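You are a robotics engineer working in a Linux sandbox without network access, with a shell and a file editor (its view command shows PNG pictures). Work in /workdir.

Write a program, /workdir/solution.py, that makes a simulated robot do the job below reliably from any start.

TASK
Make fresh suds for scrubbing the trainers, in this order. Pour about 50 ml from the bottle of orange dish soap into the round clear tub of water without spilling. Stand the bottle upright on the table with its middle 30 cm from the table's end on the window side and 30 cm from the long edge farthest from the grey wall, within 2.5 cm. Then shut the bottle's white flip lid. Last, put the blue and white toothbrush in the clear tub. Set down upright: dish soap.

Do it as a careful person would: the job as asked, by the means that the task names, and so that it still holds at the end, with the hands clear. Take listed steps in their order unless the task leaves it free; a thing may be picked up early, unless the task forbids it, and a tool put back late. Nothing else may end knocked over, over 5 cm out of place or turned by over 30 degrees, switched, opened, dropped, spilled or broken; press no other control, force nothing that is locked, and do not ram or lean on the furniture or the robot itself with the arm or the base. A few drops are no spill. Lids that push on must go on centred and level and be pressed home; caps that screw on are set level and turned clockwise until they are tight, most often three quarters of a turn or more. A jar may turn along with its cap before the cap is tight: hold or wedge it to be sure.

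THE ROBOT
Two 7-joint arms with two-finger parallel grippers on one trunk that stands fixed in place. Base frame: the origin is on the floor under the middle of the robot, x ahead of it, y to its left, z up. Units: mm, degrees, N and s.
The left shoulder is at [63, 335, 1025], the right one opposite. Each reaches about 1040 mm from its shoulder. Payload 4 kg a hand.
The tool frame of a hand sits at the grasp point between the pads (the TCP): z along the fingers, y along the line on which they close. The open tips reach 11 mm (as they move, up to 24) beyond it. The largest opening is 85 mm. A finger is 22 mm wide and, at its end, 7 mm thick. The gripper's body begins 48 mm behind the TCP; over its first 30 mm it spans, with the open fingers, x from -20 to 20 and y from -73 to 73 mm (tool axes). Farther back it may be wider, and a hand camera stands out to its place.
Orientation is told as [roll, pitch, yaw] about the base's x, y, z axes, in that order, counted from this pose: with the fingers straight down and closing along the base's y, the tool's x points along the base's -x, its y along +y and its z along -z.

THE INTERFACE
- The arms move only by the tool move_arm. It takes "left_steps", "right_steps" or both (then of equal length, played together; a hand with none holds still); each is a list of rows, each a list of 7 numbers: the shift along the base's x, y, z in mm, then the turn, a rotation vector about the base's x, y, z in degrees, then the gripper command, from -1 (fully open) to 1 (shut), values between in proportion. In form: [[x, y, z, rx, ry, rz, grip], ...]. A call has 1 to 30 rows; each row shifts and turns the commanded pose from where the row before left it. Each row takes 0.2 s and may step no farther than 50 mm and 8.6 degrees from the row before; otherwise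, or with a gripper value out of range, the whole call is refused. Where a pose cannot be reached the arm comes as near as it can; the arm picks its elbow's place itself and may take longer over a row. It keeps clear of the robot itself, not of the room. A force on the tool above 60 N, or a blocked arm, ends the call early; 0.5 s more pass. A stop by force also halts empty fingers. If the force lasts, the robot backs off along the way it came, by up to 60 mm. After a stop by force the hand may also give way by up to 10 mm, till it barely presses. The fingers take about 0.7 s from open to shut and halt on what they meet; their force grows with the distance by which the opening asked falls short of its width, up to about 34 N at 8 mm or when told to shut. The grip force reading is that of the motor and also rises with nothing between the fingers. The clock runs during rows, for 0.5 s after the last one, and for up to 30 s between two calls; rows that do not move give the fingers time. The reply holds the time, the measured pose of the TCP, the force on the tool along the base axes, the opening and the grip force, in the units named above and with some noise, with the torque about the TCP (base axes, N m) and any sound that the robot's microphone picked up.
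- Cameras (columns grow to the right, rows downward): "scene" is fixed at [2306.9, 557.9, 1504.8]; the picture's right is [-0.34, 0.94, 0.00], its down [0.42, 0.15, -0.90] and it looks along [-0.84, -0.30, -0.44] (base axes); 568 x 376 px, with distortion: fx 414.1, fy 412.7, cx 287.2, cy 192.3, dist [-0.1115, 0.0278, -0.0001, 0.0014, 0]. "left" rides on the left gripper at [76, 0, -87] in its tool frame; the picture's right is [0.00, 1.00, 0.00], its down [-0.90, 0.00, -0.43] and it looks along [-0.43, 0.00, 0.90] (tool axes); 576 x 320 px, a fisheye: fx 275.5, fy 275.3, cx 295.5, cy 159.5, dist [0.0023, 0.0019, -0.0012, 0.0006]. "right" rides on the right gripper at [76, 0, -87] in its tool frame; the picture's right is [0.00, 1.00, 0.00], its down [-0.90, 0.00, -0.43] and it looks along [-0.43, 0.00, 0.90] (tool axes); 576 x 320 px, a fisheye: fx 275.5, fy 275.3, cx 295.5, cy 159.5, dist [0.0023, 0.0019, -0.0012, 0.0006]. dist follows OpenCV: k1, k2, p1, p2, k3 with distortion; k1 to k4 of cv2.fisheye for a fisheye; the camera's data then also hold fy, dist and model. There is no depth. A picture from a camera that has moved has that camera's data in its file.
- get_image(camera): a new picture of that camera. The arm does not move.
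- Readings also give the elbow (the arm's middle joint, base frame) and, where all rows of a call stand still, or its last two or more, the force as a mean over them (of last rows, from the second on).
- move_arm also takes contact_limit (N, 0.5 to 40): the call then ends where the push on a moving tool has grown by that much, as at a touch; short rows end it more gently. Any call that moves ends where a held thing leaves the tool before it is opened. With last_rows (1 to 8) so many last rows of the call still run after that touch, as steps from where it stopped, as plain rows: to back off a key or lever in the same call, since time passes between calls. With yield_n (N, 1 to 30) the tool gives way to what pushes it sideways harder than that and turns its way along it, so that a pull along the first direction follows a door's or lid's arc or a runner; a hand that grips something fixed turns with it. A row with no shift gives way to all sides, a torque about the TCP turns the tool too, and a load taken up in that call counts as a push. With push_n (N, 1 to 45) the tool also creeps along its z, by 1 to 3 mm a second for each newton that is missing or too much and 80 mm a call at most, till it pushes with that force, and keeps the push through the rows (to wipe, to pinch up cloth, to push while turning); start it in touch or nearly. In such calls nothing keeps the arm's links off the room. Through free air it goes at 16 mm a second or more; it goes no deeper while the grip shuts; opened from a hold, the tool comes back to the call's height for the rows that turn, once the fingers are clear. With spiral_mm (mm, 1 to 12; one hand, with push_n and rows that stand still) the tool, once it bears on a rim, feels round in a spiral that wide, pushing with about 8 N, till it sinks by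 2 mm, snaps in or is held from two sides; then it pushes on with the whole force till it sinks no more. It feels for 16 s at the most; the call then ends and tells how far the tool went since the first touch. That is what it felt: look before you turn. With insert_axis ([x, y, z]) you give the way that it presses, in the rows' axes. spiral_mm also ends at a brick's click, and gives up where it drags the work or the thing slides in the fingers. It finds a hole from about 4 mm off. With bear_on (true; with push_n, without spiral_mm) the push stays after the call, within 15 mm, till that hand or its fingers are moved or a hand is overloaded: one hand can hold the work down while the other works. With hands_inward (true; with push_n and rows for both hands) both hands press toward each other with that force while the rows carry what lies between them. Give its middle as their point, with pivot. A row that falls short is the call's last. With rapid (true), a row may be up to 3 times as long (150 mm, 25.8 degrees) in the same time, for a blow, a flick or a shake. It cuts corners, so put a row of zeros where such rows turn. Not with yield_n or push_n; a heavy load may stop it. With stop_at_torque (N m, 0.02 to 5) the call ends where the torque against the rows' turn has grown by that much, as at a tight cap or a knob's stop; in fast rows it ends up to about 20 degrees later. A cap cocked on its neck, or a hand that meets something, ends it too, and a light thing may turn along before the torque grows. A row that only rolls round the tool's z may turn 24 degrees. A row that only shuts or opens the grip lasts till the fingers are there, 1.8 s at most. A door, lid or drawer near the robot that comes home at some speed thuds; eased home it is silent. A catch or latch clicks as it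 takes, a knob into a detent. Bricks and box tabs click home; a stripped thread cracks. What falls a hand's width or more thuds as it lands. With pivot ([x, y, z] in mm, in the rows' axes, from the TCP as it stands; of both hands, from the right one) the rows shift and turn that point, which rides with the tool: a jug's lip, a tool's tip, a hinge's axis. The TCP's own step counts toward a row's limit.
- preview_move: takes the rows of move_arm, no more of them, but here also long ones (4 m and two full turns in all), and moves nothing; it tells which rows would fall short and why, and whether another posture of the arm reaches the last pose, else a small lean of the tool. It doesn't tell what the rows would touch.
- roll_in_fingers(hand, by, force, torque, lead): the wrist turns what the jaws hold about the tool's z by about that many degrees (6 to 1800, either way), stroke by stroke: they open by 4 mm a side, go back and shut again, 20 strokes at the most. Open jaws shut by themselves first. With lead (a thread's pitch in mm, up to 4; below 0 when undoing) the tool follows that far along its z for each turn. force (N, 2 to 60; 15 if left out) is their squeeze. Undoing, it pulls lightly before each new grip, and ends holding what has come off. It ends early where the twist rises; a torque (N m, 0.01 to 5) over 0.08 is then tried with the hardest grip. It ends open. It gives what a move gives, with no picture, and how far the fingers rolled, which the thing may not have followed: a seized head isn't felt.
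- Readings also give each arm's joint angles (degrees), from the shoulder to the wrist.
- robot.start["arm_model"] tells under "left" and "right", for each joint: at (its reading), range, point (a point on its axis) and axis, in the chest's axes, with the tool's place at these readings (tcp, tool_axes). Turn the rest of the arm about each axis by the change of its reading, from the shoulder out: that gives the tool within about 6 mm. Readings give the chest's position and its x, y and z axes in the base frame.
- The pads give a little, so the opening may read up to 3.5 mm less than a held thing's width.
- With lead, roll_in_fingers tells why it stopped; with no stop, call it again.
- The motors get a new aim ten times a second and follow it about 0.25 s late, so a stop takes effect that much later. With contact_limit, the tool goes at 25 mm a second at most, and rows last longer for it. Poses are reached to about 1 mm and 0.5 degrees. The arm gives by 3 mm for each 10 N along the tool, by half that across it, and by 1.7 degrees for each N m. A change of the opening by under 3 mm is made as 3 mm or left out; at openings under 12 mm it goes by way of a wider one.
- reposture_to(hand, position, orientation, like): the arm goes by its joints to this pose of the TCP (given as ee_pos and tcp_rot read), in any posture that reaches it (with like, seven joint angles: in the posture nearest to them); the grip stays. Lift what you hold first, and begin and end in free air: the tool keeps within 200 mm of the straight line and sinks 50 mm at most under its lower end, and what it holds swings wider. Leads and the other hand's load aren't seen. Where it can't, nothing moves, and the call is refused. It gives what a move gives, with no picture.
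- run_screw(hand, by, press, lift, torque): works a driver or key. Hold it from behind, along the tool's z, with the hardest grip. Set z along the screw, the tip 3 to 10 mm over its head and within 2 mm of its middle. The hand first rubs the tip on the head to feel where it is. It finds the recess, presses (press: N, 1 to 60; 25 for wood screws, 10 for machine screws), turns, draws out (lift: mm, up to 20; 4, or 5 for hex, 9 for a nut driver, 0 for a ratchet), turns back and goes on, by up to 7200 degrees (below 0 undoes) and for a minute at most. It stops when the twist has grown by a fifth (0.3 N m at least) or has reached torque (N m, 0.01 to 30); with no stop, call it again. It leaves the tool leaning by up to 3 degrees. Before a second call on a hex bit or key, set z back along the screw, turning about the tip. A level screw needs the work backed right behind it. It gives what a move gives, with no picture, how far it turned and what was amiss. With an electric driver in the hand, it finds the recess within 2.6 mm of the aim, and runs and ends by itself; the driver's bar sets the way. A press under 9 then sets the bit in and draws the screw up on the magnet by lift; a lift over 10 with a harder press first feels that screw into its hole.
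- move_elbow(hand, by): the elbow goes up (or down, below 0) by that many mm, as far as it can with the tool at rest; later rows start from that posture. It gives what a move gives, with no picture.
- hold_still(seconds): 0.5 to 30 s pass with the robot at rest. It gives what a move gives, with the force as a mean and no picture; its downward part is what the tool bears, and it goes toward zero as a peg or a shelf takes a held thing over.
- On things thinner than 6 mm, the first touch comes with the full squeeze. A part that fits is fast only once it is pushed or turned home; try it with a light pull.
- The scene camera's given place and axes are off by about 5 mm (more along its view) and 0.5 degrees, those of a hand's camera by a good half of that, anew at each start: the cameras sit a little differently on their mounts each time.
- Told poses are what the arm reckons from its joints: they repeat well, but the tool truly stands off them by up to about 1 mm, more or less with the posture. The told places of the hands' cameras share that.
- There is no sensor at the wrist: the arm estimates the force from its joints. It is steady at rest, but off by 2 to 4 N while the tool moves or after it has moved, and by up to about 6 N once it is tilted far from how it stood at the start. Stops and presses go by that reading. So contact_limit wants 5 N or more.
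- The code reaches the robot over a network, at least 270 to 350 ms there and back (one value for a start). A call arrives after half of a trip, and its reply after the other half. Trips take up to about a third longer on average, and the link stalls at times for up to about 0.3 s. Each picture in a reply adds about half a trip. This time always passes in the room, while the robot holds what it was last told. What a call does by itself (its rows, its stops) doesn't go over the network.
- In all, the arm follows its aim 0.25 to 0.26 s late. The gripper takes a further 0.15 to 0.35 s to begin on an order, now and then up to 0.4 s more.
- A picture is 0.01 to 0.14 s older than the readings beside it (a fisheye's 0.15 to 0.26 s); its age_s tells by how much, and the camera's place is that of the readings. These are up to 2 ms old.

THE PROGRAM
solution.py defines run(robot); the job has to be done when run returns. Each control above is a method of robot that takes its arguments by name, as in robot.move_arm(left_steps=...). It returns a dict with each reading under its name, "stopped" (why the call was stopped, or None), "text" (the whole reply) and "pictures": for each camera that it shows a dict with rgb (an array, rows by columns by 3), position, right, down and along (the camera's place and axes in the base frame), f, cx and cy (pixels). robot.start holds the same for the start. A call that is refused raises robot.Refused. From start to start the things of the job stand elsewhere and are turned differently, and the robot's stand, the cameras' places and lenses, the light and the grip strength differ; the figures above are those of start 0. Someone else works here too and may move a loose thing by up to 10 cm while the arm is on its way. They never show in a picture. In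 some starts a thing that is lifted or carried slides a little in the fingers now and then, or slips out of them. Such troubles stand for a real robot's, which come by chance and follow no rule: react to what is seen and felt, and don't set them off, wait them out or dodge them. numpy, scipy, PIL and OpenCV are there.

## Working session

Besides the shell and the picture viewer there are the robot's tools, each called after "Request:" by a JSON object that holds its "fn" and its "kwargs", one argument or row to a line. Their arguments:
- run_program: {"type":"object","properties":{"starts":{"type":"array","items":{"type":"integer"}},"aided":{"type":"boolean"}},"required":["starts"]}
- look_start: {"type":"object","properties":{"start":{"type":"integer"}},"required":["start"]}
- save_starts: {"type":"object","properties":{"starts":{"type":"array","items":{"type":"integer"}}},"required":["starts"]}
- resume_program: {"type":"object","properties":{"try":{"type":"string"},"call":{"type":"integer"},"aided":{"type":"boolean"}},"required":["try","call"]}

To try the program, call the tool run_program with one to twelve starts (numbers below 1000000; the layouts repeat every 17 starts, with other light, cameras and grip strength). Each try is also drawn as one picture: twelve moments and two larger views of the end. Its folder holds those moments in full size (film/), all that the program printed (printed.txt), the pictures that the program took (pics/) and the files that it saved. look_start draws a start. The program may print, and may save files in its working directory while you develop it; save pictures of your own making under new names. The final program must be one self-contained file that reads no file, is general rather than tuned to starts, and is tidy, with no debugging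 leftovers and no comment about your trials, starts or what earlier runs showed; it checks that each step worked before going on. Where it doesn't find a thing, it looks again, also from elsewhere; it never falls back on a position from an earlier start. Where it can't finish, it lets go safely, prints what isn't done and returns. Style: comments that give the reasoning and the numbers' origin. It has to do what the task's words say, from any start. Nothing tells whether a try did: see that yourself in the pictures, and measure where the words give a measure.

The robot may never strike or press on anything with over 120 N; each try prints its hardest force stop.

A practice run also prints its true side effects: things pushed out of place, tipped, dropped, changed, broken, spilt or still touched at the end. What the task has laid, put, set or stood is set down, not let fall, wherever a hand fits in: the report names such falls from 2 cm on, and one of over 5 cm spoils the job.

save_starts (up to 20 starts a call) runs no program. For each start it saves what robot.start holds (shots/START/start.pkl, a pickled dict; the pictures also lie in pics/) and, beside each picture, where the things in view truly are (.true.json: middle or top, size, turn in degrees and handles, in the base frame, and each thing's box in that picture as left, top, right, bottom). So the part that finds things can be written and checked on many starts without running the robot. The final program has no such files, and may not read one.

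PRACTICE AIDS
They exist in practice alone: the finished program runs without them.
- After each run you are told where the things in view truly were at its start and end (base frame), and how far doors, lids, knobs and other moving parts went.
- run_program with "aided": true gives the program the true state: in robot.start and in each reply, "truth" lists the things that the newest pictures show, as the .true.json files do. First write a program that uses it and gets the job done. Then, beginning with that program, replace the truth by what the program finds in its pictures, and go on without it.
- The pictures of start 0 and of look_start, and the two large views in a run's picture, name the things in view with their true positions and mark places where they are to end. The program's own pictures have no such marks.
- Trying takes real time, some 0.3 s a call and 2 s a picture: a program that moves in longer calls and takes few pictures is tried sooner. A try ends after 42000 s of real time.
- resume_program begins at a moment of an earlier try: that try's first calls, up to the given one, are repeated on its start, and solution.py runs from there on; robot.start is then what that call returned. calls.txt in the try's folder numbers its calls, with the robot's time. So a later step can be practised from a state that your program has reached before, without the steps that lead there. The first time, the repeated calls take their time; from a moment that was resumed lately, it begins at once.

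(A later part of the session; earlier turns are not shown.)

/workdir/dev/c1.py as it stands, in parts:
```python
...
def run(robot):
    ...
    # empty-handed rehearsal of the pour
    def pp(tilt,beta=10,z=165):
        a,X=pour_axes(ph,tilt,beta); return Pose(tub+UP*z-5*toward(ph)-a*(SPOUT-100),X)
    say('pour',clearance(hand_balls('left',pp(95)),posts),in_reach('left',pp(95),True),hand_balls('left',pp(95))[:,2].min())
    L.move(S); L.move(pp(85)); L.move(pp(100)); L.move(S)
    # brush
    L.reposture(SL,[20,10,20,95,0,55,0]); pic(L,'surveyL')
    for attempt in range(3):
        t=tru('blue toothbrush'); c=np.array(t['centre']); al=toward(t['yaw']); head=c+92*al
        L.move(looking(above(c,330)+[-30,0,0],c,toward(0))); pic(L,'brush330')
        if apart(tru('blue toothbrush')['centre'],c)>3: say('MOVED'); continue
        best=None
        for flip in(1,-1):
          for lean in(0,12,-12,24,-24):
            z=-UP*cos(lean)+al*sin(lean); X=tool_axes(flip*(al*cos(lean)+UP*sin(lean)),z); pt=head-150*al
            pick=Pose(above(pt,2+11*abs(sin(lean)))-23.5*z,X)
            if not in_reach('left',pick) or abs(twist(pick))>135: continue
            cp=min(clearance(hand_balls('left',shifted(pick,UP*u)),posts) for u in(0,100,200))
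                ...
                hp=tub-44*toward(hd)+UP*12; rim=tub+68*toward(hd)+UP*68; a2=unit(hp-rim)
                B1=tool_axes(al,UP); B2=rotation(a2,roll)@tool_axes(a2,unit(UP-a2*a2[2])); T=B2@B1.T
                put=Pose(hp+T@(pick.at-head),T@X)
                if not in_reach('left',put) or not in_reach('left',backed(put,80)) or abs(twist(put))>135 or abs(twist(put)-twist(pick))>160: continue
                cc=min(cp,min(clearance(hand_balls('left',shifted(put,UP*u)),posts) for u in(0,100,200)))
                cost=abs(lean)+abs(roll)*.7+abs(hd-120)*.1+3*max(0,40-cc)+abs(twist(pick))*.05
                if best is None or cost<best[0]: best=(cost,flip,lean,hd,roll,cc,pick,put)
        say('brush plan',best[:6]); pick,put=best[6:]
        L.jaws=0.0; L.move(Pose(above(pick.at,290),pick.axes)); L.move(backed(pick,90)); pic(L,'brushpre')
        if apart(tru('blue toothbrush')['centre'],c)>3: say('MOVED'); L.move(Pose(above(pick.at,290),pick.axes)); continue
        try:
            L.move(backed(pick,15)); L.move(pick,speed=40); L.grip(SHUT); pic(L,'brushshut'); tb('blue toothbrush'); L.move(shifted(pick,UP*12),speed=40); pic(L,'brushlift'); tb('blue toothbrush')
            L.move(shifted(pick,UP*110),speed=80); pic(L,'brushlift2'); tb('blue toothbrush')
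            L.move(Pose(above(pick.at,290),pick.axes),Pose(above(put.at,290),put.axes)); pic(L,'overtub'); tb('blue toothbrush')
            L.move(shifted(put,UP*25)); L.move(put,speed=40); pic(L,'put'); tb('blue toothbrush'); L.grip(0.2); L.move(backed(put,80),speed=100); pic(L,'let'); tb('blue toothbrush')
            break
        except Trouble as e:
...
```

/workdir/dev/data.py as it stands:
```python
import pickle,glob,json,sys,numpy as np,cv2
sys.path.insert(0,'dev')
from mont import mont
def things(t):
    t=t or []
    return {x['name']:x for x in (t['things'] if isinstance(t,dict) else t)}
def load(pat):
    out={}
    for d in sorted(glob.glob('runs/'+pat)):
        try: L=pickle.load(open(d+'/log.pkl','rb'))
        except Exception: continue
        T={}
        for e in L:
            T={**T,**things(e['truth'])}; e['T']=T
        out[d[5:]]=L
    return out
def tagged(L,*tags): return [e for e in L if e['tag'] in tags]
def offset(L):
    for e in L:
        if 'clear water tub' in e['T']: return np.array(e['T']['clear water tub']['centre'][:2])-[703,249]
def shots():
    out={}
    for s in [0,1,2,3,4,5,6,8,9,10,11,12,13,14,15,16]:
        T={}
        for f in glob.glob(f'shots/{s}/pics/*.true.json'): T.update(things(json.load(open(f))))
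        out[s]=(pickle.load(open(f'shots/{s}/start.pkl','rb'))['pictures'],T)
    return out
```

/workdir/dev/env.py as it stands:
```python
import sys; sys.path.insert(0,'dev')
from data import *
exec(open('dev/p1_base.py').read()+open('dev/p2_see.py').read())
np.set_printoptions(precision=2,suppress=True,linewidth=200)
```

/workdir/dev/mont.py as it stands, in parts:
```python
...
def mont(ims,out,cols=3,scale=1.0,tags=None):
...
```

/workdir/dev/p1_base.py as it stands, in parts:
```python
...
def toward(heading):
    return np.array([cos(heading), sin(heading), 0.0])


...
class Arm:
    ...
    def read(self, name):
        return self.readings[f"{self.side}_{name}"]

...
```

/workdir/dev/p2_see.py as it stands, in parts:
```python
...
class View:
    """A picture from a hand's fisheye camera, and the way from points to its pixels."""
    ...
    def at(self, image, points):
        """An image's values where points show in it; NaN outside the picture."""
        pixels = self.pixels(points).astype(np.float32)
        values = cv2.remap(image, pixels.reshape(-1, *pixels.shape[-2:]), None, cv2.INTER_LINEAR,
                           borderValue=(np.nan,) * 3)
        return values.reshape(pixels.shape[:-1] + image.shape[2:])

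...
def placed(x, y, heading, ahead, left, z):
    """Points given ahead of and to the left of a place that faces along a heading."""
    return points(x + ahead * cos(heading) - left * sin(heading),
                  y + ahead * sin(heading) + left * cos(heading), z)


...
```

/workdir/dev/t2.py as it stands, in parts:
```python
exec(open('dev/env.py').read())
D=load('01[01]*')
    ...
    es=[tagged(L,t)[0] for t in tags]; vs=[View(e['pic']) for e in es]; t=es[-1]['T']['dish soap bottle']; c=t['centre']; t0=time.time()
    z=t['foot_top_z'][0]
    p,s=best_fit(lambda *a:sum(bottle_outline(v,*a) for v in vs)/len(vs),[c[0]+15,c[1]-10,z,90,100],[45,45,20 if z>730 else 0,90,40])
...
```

View /workdir/dev/m.jpg

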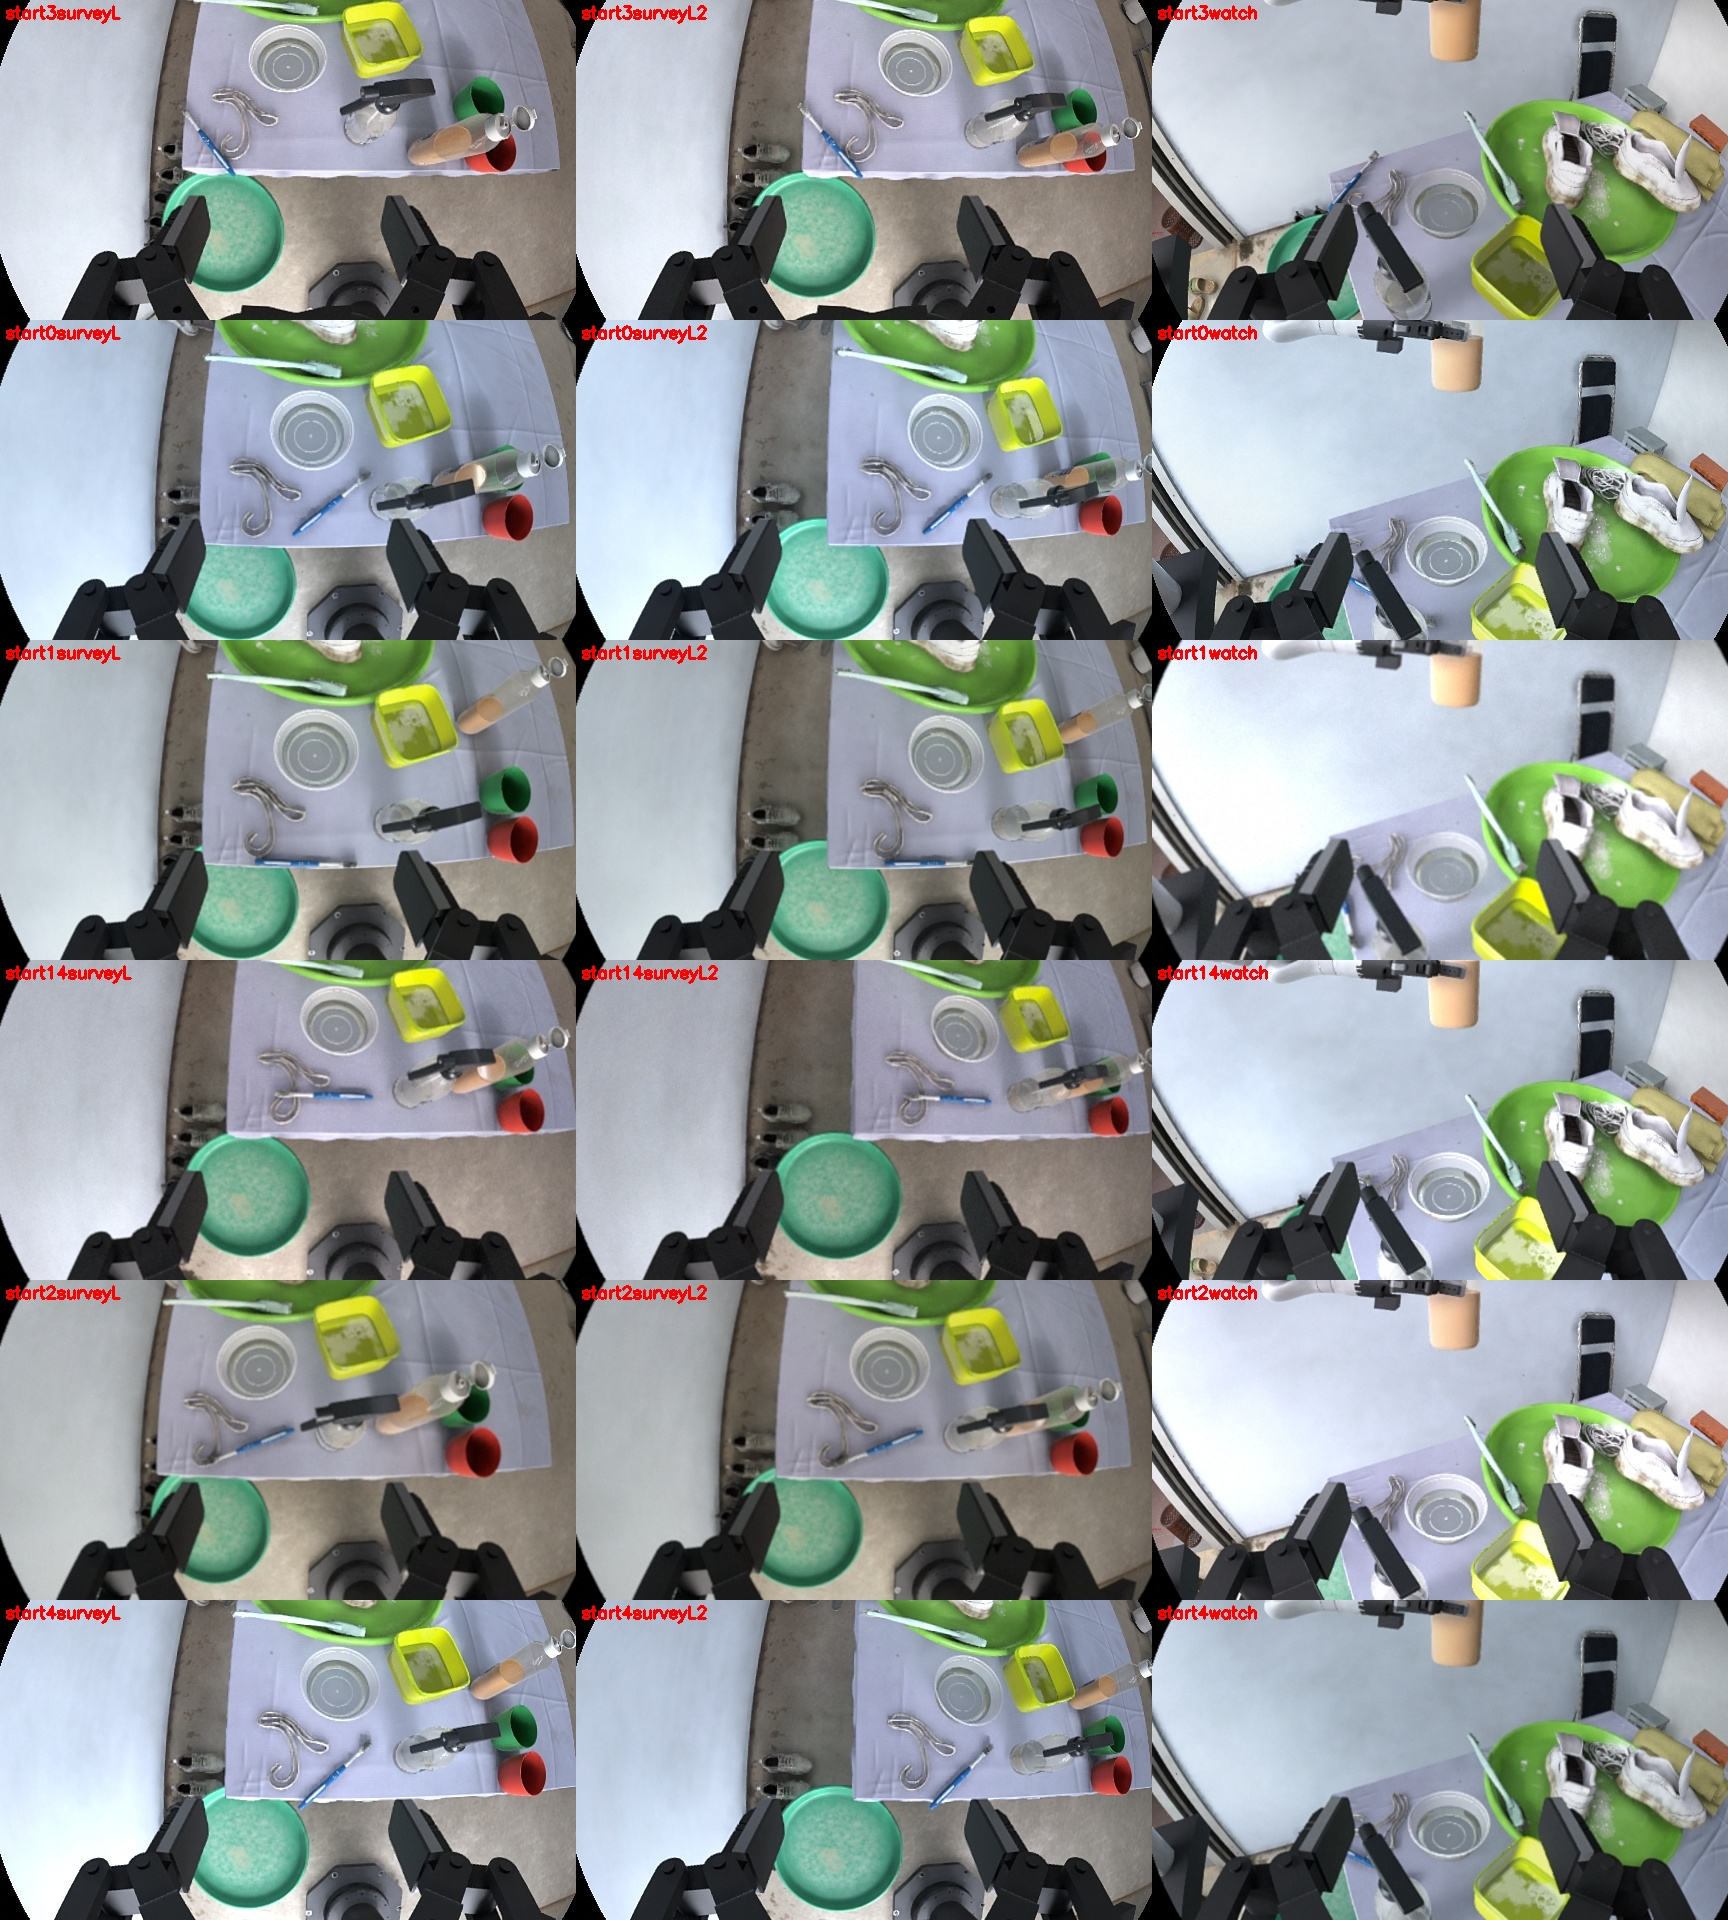

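```bash
cd /workdir; cat > dev/t3.py <<'E'
exec(open('dev/env.py').read())
D=load('01[01]*')
ims=[];tags=[]
u=np.arange(-30,215,.3); w=np.arange(-36,36,.3)[:,None]
for k,L in D.items():
  for tag in('surveyL','brush330','brushpre'):
    e=tagged(L,tag)
    if not e: continue
    e=e[0]; v=View(e['pic']); t=e['T']['blue toothbrush']; c=np.array(t['centre']); h=c+92*toward(t['yaw'])
    P=placed(h[0],h[1],t['yaw']+180,u,w,c[2]+0*u); im=np.nan_to_num(v.at(e['pic']['rgb'].astype(np.float32),P)).astype(np.uint8)
    for q in range(0,200,20): cv2.putText(im,str(q),(int((q+30)/.3)-5,235),0,.4,(255,0,0),1)
    ims.append(im); tags.append(k[4:]+tag+str((t['tilt'],t['foot_top_z'])))
    if tag!='surveyL': print(k,tag,[np.round(np.nan_to_num(v.at(i,placed(h[0],h[1],t['yaw']+180,np.arange(0,190,12.),0,c[2]))),1).tolist() for i in(v.warm,v.green,v.light)])
mont(ims,'dev/m.jpg',2,1,tags)
E
python3 dev/t3.py | sed 's/\(\.[0-9]\)[0-9]*/\1/g'; ls runs/007_start12/film runs/007_start12
```

```text
010_start3 brush330 [[0.1, 0.0, 0.0, -0.0, -0.0, -0.0, -1.0, -1.2, -0.5, -1.2, -0.6, -0.2, -0.1, -0.2, -0.8, -1.0], [0.0, 0.0, 0.0, -0.0, -0.0, -0.0, 0.1, 0.2, 0.0, 0.2, 0.0, -0.0, -0.0, 0.0, 0.1, 0.1], [4.9, 5.5, 5.1, 5.5, 5.5, 5.5, 4.5, 4.6, 5.1, 4.6, 5.0, 5.4, 5.5, 5.4, 4.9, 5.0]]
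010_start3 brushpre [[0.0, 0.0, 0.0, 0.0, 0.0, -0.0, -0.1, -1.2, -1.2, -1.2, -1.2, -0.0, -0.0, -0.1, -0.4, -1.1], [0.0, 0.0, 0.0, 0.0, 0.0, -0.0, 0.0, 0.2, 0.1, 0.2, 0.2, -0.0, -0.0, -0.0, 0.0, 0.1], [0.0, 0.0, 0.0, 0.0, 0.0, 5.4, 5.4, 4.5, 4.5, 4.5, 4.5, 5.3, 5.4, 5.3, 5.1, 4.6]]
011_start14 brush330 [[-0.0, 0.0, 0.0, -0.0, -0.1, -0.1, -0.6, -0.8, -0.6, -1.0, -0.6, -0.5, -0.5, -0.5, -1.0, -0.4], [-0.0, -0.0, 0.0, -0.0, -0.1, -0.1, -0.0, 0.0, 0.0, 0.1, 0.0, -0.0, -0.0, -0.0, 0.1, -0.0], [4.9, 4.3, 4.9, 4.4, 4.6, 4.6, 4.4, 4.3, 4.4, 4.3, 4.4, 4.5, 4.5, 4.5, 4.1, 4.5]]
011_start14 brushpre [[0.0, 0.0, 0.0, 0.0, -0.0, -0.0, -0.1, -1.2, -0.6, -0.5, -1.3, -0.0, -0.0, -0.0, -0.1, -1.2], [0.0, 0.0, 0.0, 0.0, -0.0, -0.0, -0.0, 0.2, 0.0, -0.0, 0.2, -0.0, -0.0, -0.0, -0.0, 0.2], [0.0, 0.0, 0.0, 0.0, 5.4, 5.4, 5.4, 4.5, 4.9, 5.0, 4.5, 5.4, 5.4, 5.5, 5.5, 4.5]]
011_start2 brush330 [[0.1, 0.1, 0.0, 0.0, 0.0, 0.0, -0.8, -0.6, -0.5, -1.0, -0.4, -0.3, -0.3, -0.4, -1.1, -0.4], [0.0, 0.0, 0.0, 0.0, -0.0, 0.0, 0.1, 0.0, 0.0, 0.1, 0.0, 0.0, 0.0, 0.0, 0.2, -0.0], [4.5, 4.1, 5.0, 5.3, 5.3, 5.3, 4.6, 4.6, 4.9, 4.5, 5.0, 5.0, 5.0, 5.0, 4.5, 4.9]]
011_start2 brushpre [[0.0, 0.0, 0.0, 0.0, 0.0, 0.0, -1.2, -1.2, -0.4, -1.2, -0.4, -0.1, -0.0, -0.1, -0.8, -0.5], [0.0, 0.0, 0.0, 0.0, 0.0, 0.0, 0.2, 0.2, 0.0, 0.2, 0.0, 0.0, 0.0, -0.0, 0.1, -0.0], [0.0, 0.0, 0.0, 0.0, 5.0, 5.0, 4.3, 4.3, 4.8, 4.3, 4.8, 5.0, 5.0, 5.0, 4.5, 4.5]]
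runs/007_start12:
calls.txt
dbg.txt
film
film.png
log.pkl
pics
printed.txt
solution.py

runs/007_start12/film:
00_0s.png
01_22s.png
02_40s.png
03_52s.png
04_84s.png
05_96s.png
06_101s.png
07_136s.png
08_152s.png
09_192s.png
10_214s.png
11_255s.png
```

View /workdir/dev/m.jpg

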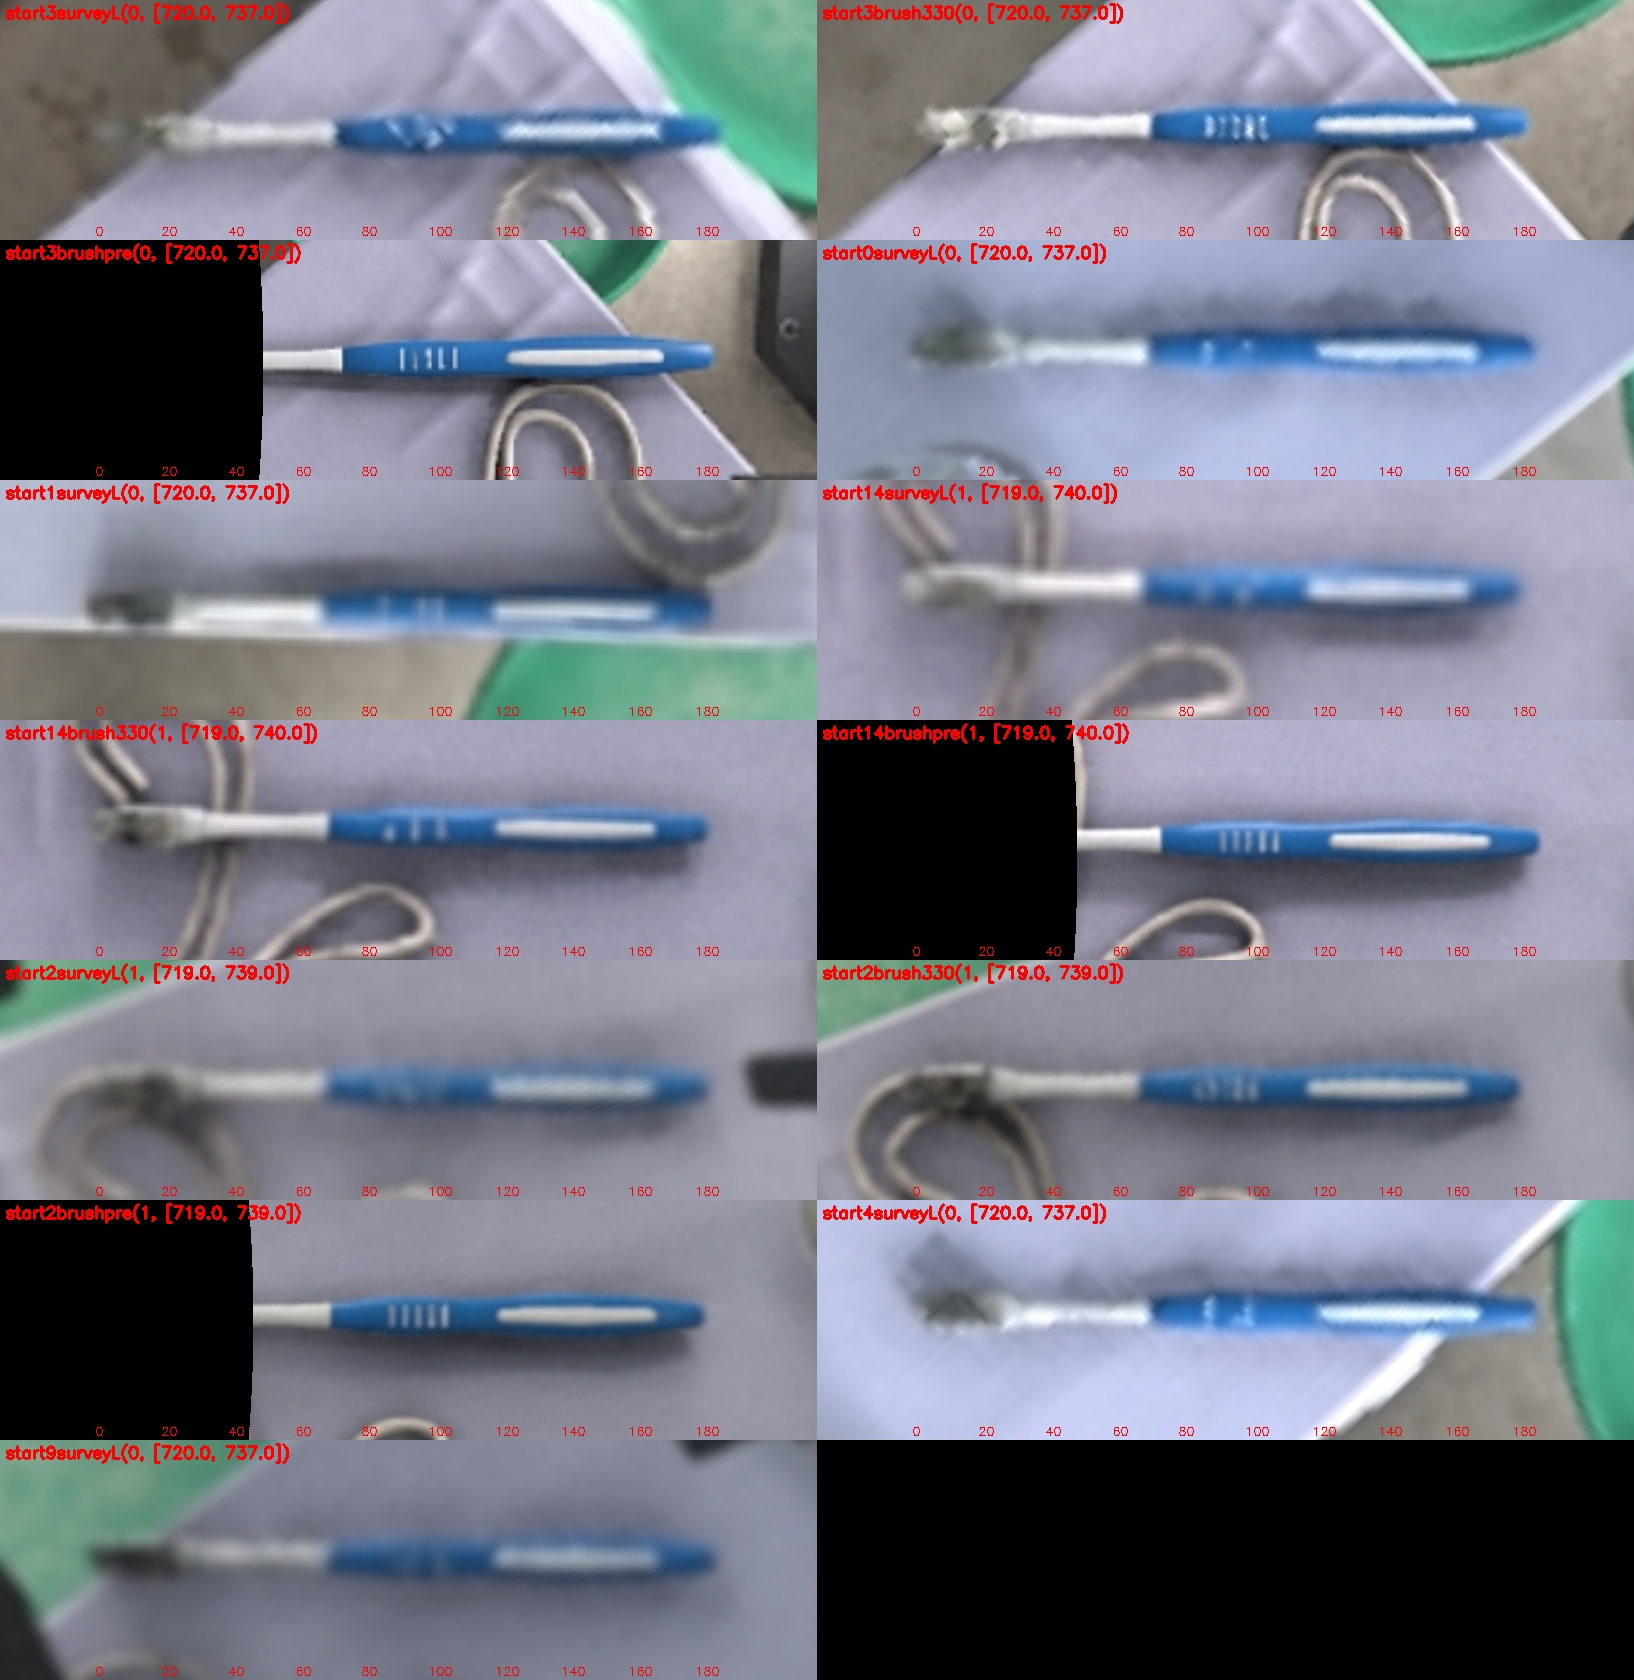

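```bash
cd /workdir; python3 - <<'E'
exec(open('dev/env.py').read())
for r in('006_start12','007_start12'):
    L=pickle.load(open(f'runs/{r}/log.pkl','rb')); print(r,[(i,e.get('tag'),e.get('cam')) for i,e in enumerate(L)])
E
cut -c1-200 runs/007_start12/dbg.txt | sed -n 20,75p
```

```text
006_start12 [(0, 'pre', 'right'), (1, 'shut', 'right'), (2, 'v0', 'left'), (3, 'v1', 'left'), (4, 'up', 'right'), (5, 'ready', 'left'), (6, 'pour', 'left'), (7, 'v1', 'left'), (8, 'up', 'right'), (9, 'v0', 'left'), (10, 'v0', 'left'), (11, 'v0', 'left'), (12, 'v0', 'left'), (13, 'v1', 'left'), (14, 'up', 'right')]
007_start12 [(0, 'level', 'left'), (1, 'end89', 'left'), (2, 'level', 'left'), (3, 'end94', 'left'), (4, 'level', 'left'), (5, 'end99', 'left'), (6, 'level', 'left')]
W 94 152.4 -2.68 94.2
W 94 153.7 -2.58 94.2
W 94 155.1 -2.58 94.2
W 94 156.4 -2.59 94.2
   truth dish soap bottle {'centre': [813.0, 75.0, 951.0], 'yaw': -126.0, 'tilt': 94}
   truth dish soap flip lid {'centre': [683.0, 139.0, 945.0], 'axis': [0.08, 0.25, 0.96], 'pivot': [700.0, 132.0, 946.0], 'now': 88.1}
back 158.3
W up 191.7 -2.52 0.1
   truth dish soap bottle {'centre': [796.0, 86.0, 1048.0], 'yaw': -125.0, 'tilt': 0}
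moved 201.1 99.43811814651484
W 99 202.4 -3.11 99.44
W 99 203.7 -2.73 99.44
W 99 205.0 -2.49 99.44
W 99 206.4 -2.31 99.44
W 99 207.7 -2.2 99.44
W 99 209.0 -2.14 99.44
W 99 210.3 -2.15 99.44
W 99 211.6 -2.14 99.44
   truth dish soap bottle {'centre': [812.0, 74.0, 952.0], 'yaw': -127.0, 'tilt': 100}
   truth dish soap flip lid {'centre': [683.0, 138.0, 934.0], 'axis': [0.01, 0.3, 0.95], 'pivot': [700.0, 131.0, 936.0], 'now': 88.1}
back 213.8
W up 247.1 -2.56 0.22
   truth dish soap bottle {'centre': [796.0, 86.0, 1048.0], 'yaw': -125.0, 'tilt': 0}
```

```bash
cd /workdir; python3 - <<'E'
exec(open('dev/env.py').read())
A=pickle.load(open('runs/006_start12/log.pkl','rb')); B=pickle.load(open('runs/007_start12/log.pkl','rb'))
es=[A[i] for i in(5,6,7,9,10,12)]+[B[i] for i in(0,2,3,4,5,6)]
mont([e['pic']['rgb'] for e in es],'dev/m.jpg',3,1,[e['tag'] for e in es])
E
cut -c1-200 runs/007_start12/dbg.txt | sed -n 1,20p; cat dev/v1.py; sed -n '/def run/,$p' runs/007_start12/solution.py
```

```text
W up 84.0 -4.03 0.24
   truth dish soap bottle {'centre': [796.0, 86.0, 1050.0], 'yaw': -125.0, 'tilt': 0}
moved 93.1 89.33066542176681
W 89 94.4 -3.57 89.33
W 89 95.8 -3.56 89.33
W 89 97.1 -3.54 89.33
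W 89 98.4 -3.54 89.33
W 89 99.7 -3.52 89.33
W 89 101.0 -3.54 89.33
   truth dish soap bottle {'centre': [813.0, 74.0, 948.0], 'yaw': -125.0, 'tilt': 90}
   truth dish soap flip lid {'centre': [682.0, 139.0, 955.0], 'axis': [0.15, 0.2, 0.97], 'pivot': [700.0, 131.0, 954.0], 'now': 88.1}
back 102.9
W up 136.3 -3.96 0.1
   truth dish soap bottle {'centre': [796.0, 86.0, 1050.0], 'yaw': -125.0, 'tilt': 0}
moved 145.8 94.19641795175146
W 94 147.1 -3.45 94.2
W 94 148.5 -3.17 94.2
W 94 149.8 -2.95 94.2
W 94 151.1 -2.8 94.2
W 94 152.4 -2.68 94.2
import numpy as np, math
from scipy.optimize import brentq
def cells(z0=2):
    z=np.arange(z0+1,250,2.); a=np.interp(z,[0,200,222,250],[41,41,12,12]); b=np.interp(z,[0,200,222,250],[26,26,12,12])
    u,v=np.meshgrid(np.arange(-40.5,41,1.),np.arange(-25.75,26,.5))
    m=(u[None]/a[:,None,None])**2+(v[None]/b[:,None,None])**2<=1
    k,i,j=np.nonzero(m); return u[i,j],v[i,j],z[k]
u,v,z=cells()
def kept(t,beta=15,lip=4,zs=254):
    t=math.radians(t); b=math.radians(beta)
    h=(z-zs)*math.cos(t)-(v*math.cos(b)+u*math.sin(b))*math.sin(t)
    return (h<-lip*math.sin(t)).sum()*1e-3
for lip in(6,4,2,0):
  print(lip,[(t,round(kept(t,lip=lip)/3.349+2,1)) for t in(75,80,85,89.3,92,94.2,96,99.4,102,105,110,115)])
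for beta in(0,10,15,20): print(beta,[round(kept(t,beta,0)/3.349+2,1) for t in(89.3,94.2,99.4)])
def run(robot):
    g=Rig(robot)
    try:
        tub=np.array([703,149,720.]); ph=145; zs=210
        a,Rp=bottle_R(ph,100,15,1,AL); Tp=tub+[0,0,zs]-hdir(ph)*5-a*(254-G)
        a0,Ru=bottle_R(ph,0,0,1,AL); Tu=np.array([Tp[0],Tp[1],1070])
        c=Tu-[0,0,60]
        v0=look(c+hdir(145)*250+[0,0,90],c); vp=look(tub+[-130,230,300],tub+[0,0,150])
        Rt=lambda t: bottle_R(ph,t,15,1,AL)[1]
        def level():
            g.go('right',Tp+[0,0,60],Rt(50)); g.go('right',Tu,Ru); g.go('left',*v0); weigh(g,robot,'up',25); g.pic('left','level'); tb(g)
            g.go('left',*vp); g.go('right',Tp+[0,0,60],Rt(50)); g.go('right',Tp,Rt(75))
        level()
        for t in(89,94,99):
            g.go('right',Tp,Rt(t),ang=8); say('moved',g.last['time'],tilt_of(g))
            f=[]
            for k in range(16):
                f.append(weigh(g,robot,t,0.5))
                if k>4 and f[-1]-f[-3]<0.015: break
            g.pic('left',f'end{t}'); tb(g); tb(g,'dish soap flip lid')
            g.go('right',Tp,Rt(75),ang=8); say('back',g.last['time'])
            level()
    finally:
        g.save()
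```

View /workdir/dev/m.jpg

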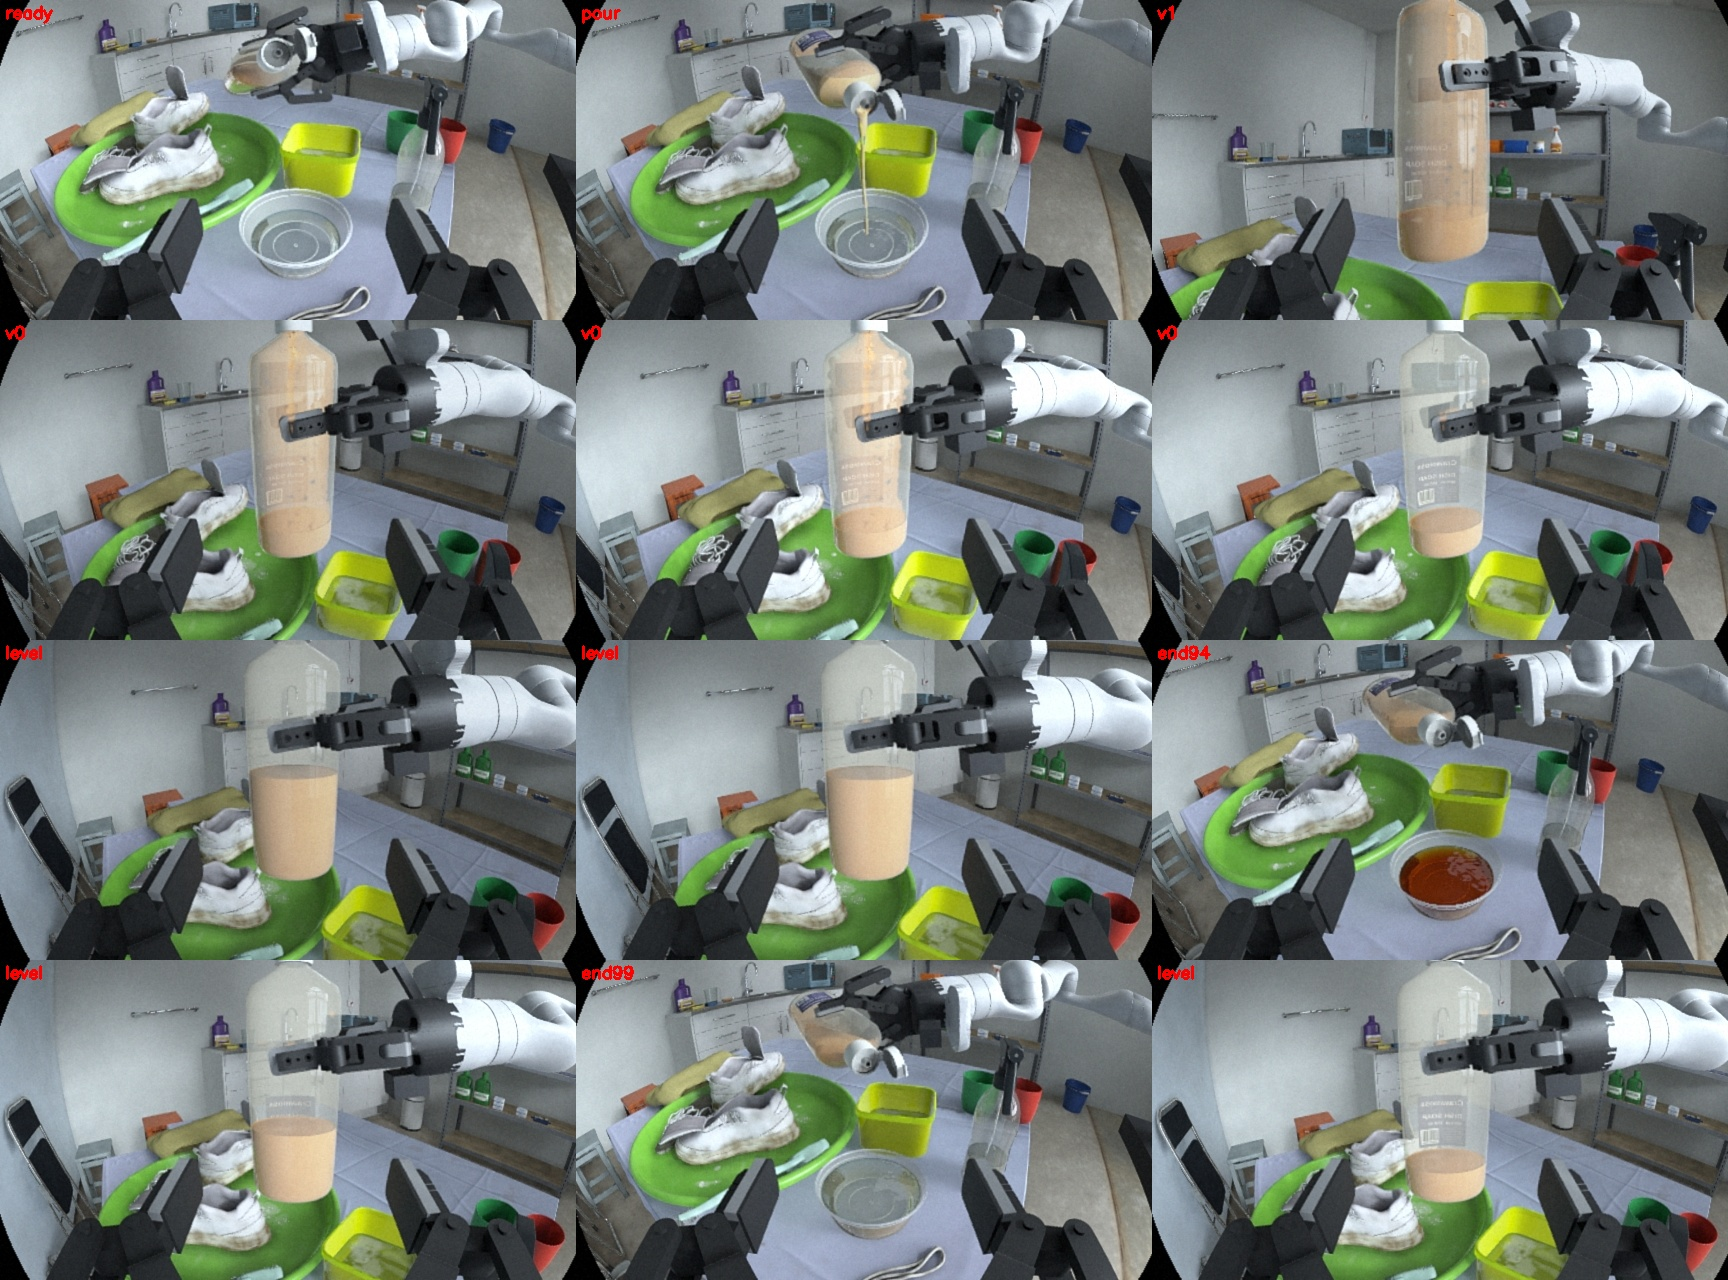

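```bash
cd /workdir; cat > dev/t3.py <<'E'
exec(open('dev/env.py').read())
D=load('01[01]*')
ims=[];tags=[]
u=np.arange(-100,100,.5); w=u[:,None]; a=np.arange(0,360,10.)
R=np.arange(52,84,2.)
print(R)
for k,L in list(D.items()):
  for tag in('surveyL','watch'):
    e=tagged(L,tag)[0]; v=View(e['pic']); c=np.array(e['T']['clear water tub']['centre'])
    P=placed(c[0],c[1],0,-w,-u,777+0*u); im=np.nan_to_num(v.at(e['pic']['rgb'].astype(np.float32),P)).astype(np.uint8)
    ims.append(im); tags.append(k[4:]+tag)
    P=placed(c[0],c[1],a,R[:,None],0,777)
    for i in(v.light,v.green):
        q=np.nanmedian(v.at(i,P),axis=1); print(k[4:],tag,((q-q[-1])*100).round().astype(int))
mont(ims[:12],'dev/m.jpg',4,1,tags)
E
python3 dev/t3.py
```

```text
[52. 54. 56. 58. 60. 62. 64. 66. 68. 70. 72. 74. 76. 78. 80. 82.]
start3 surveyL [-2 -5  1  2  1  1  5 10 15 13  9  2 -1  0  0  0]
start3 surveyL [4 4 4 3 4 3 3 3 3 3 2 1 0 0 0 0]
start3 watch [-6 -1  1  1  0  0  0  0 -1  0  2  3  1 -1 -1  0]
start3 watch [3 3 3 3 3 3 3 3 3 2 2 1 1 0 0 0]
start0 surveyL [-9 -2  2  4  1  2  5 11 17 22 18  9  5  2  0  0]
start0 surveyL [4 4 4 4 4 3 3 2 2 2 2 1 0 0 0 0]
start0 watch [ 1  3  4  4  6  6  9 10  5  0  0  1  4  2  2  0]
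start0 watch [3 3 3 3 3 3 3 2 2 1 1 2 2 2 1 0]
start1 surveyL [-12  -5   0   3   5   5   4   9  17  15  12   9   4   2   0   0]
start1 surveyL [4 4 4 4 4 4 3 3 2 2 2 2 1 1 0 0]
start1 watch [-12  -7   1   0   0   0  -1  -1  -1   2   6   3  -1  -2  -2   0]
start1 watch [3 3 3 3 3 3 3 3 3 3 2 2 2 1 0 0]
start14 surveyL [-2 -2  0 -1  1  0  3  6  8  1  1  4 -2 -1 -1  0]
start14 surveyL [3 3 3 3 3 3 3 3 3 2 2 2 2 2 0 0]
start14 watch [ 2  4  5  3  5  2  4  6 19 28 26 14  7  1 -1  0]
start14 watch [3 3 3 3 3 3 3 3 3 3 3 2 1 1 0 0]
start2 surveyL [-8 -4  1  3  3  4  6 12 17 16 15  7  2  0  0  0]
start2 surveyL [4 4 4 4 4 4 4 3 3 2 2 1 1 1 0 0]
start2 watch [ 5  2  6  9 11 13  9 11 13 16 12 14  9  4  1  0]
start2 watch [3 3 3 3 3 3 3 3 3 2 1 2 2 1 0 0]
start4 surveyL [-16 -12 -10  -8  -8  -6  -3  -2   5  13  12   5   3   0   0   0]
start4 surveyL [4 4 4 4 4 4 4 4 3 3 2 1 0 0 0 0]
start4 watch [ 3  3  3  4  3  2  3 10 20 27 24 17  7  5  2  0]
start4 watch [3 3 3 3 2 2 2 2 2 2 2 2 1 1 1 0]
start9 surveyL [-11  -5   2   4   4   2   3   5  10  17  20  14   5   1   1   0]
start9 surveyL [4 4 4 4 4 4 4 3 3 2 2 1 1 0 0 0]
start9 watch [ 4  5  7  5  9  6  7  9 20 33 32 20  8  4  1  0]
start9 watch [3 3 3 3 3 3 2 2 3 2 2 1 1 0 0 0]
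```

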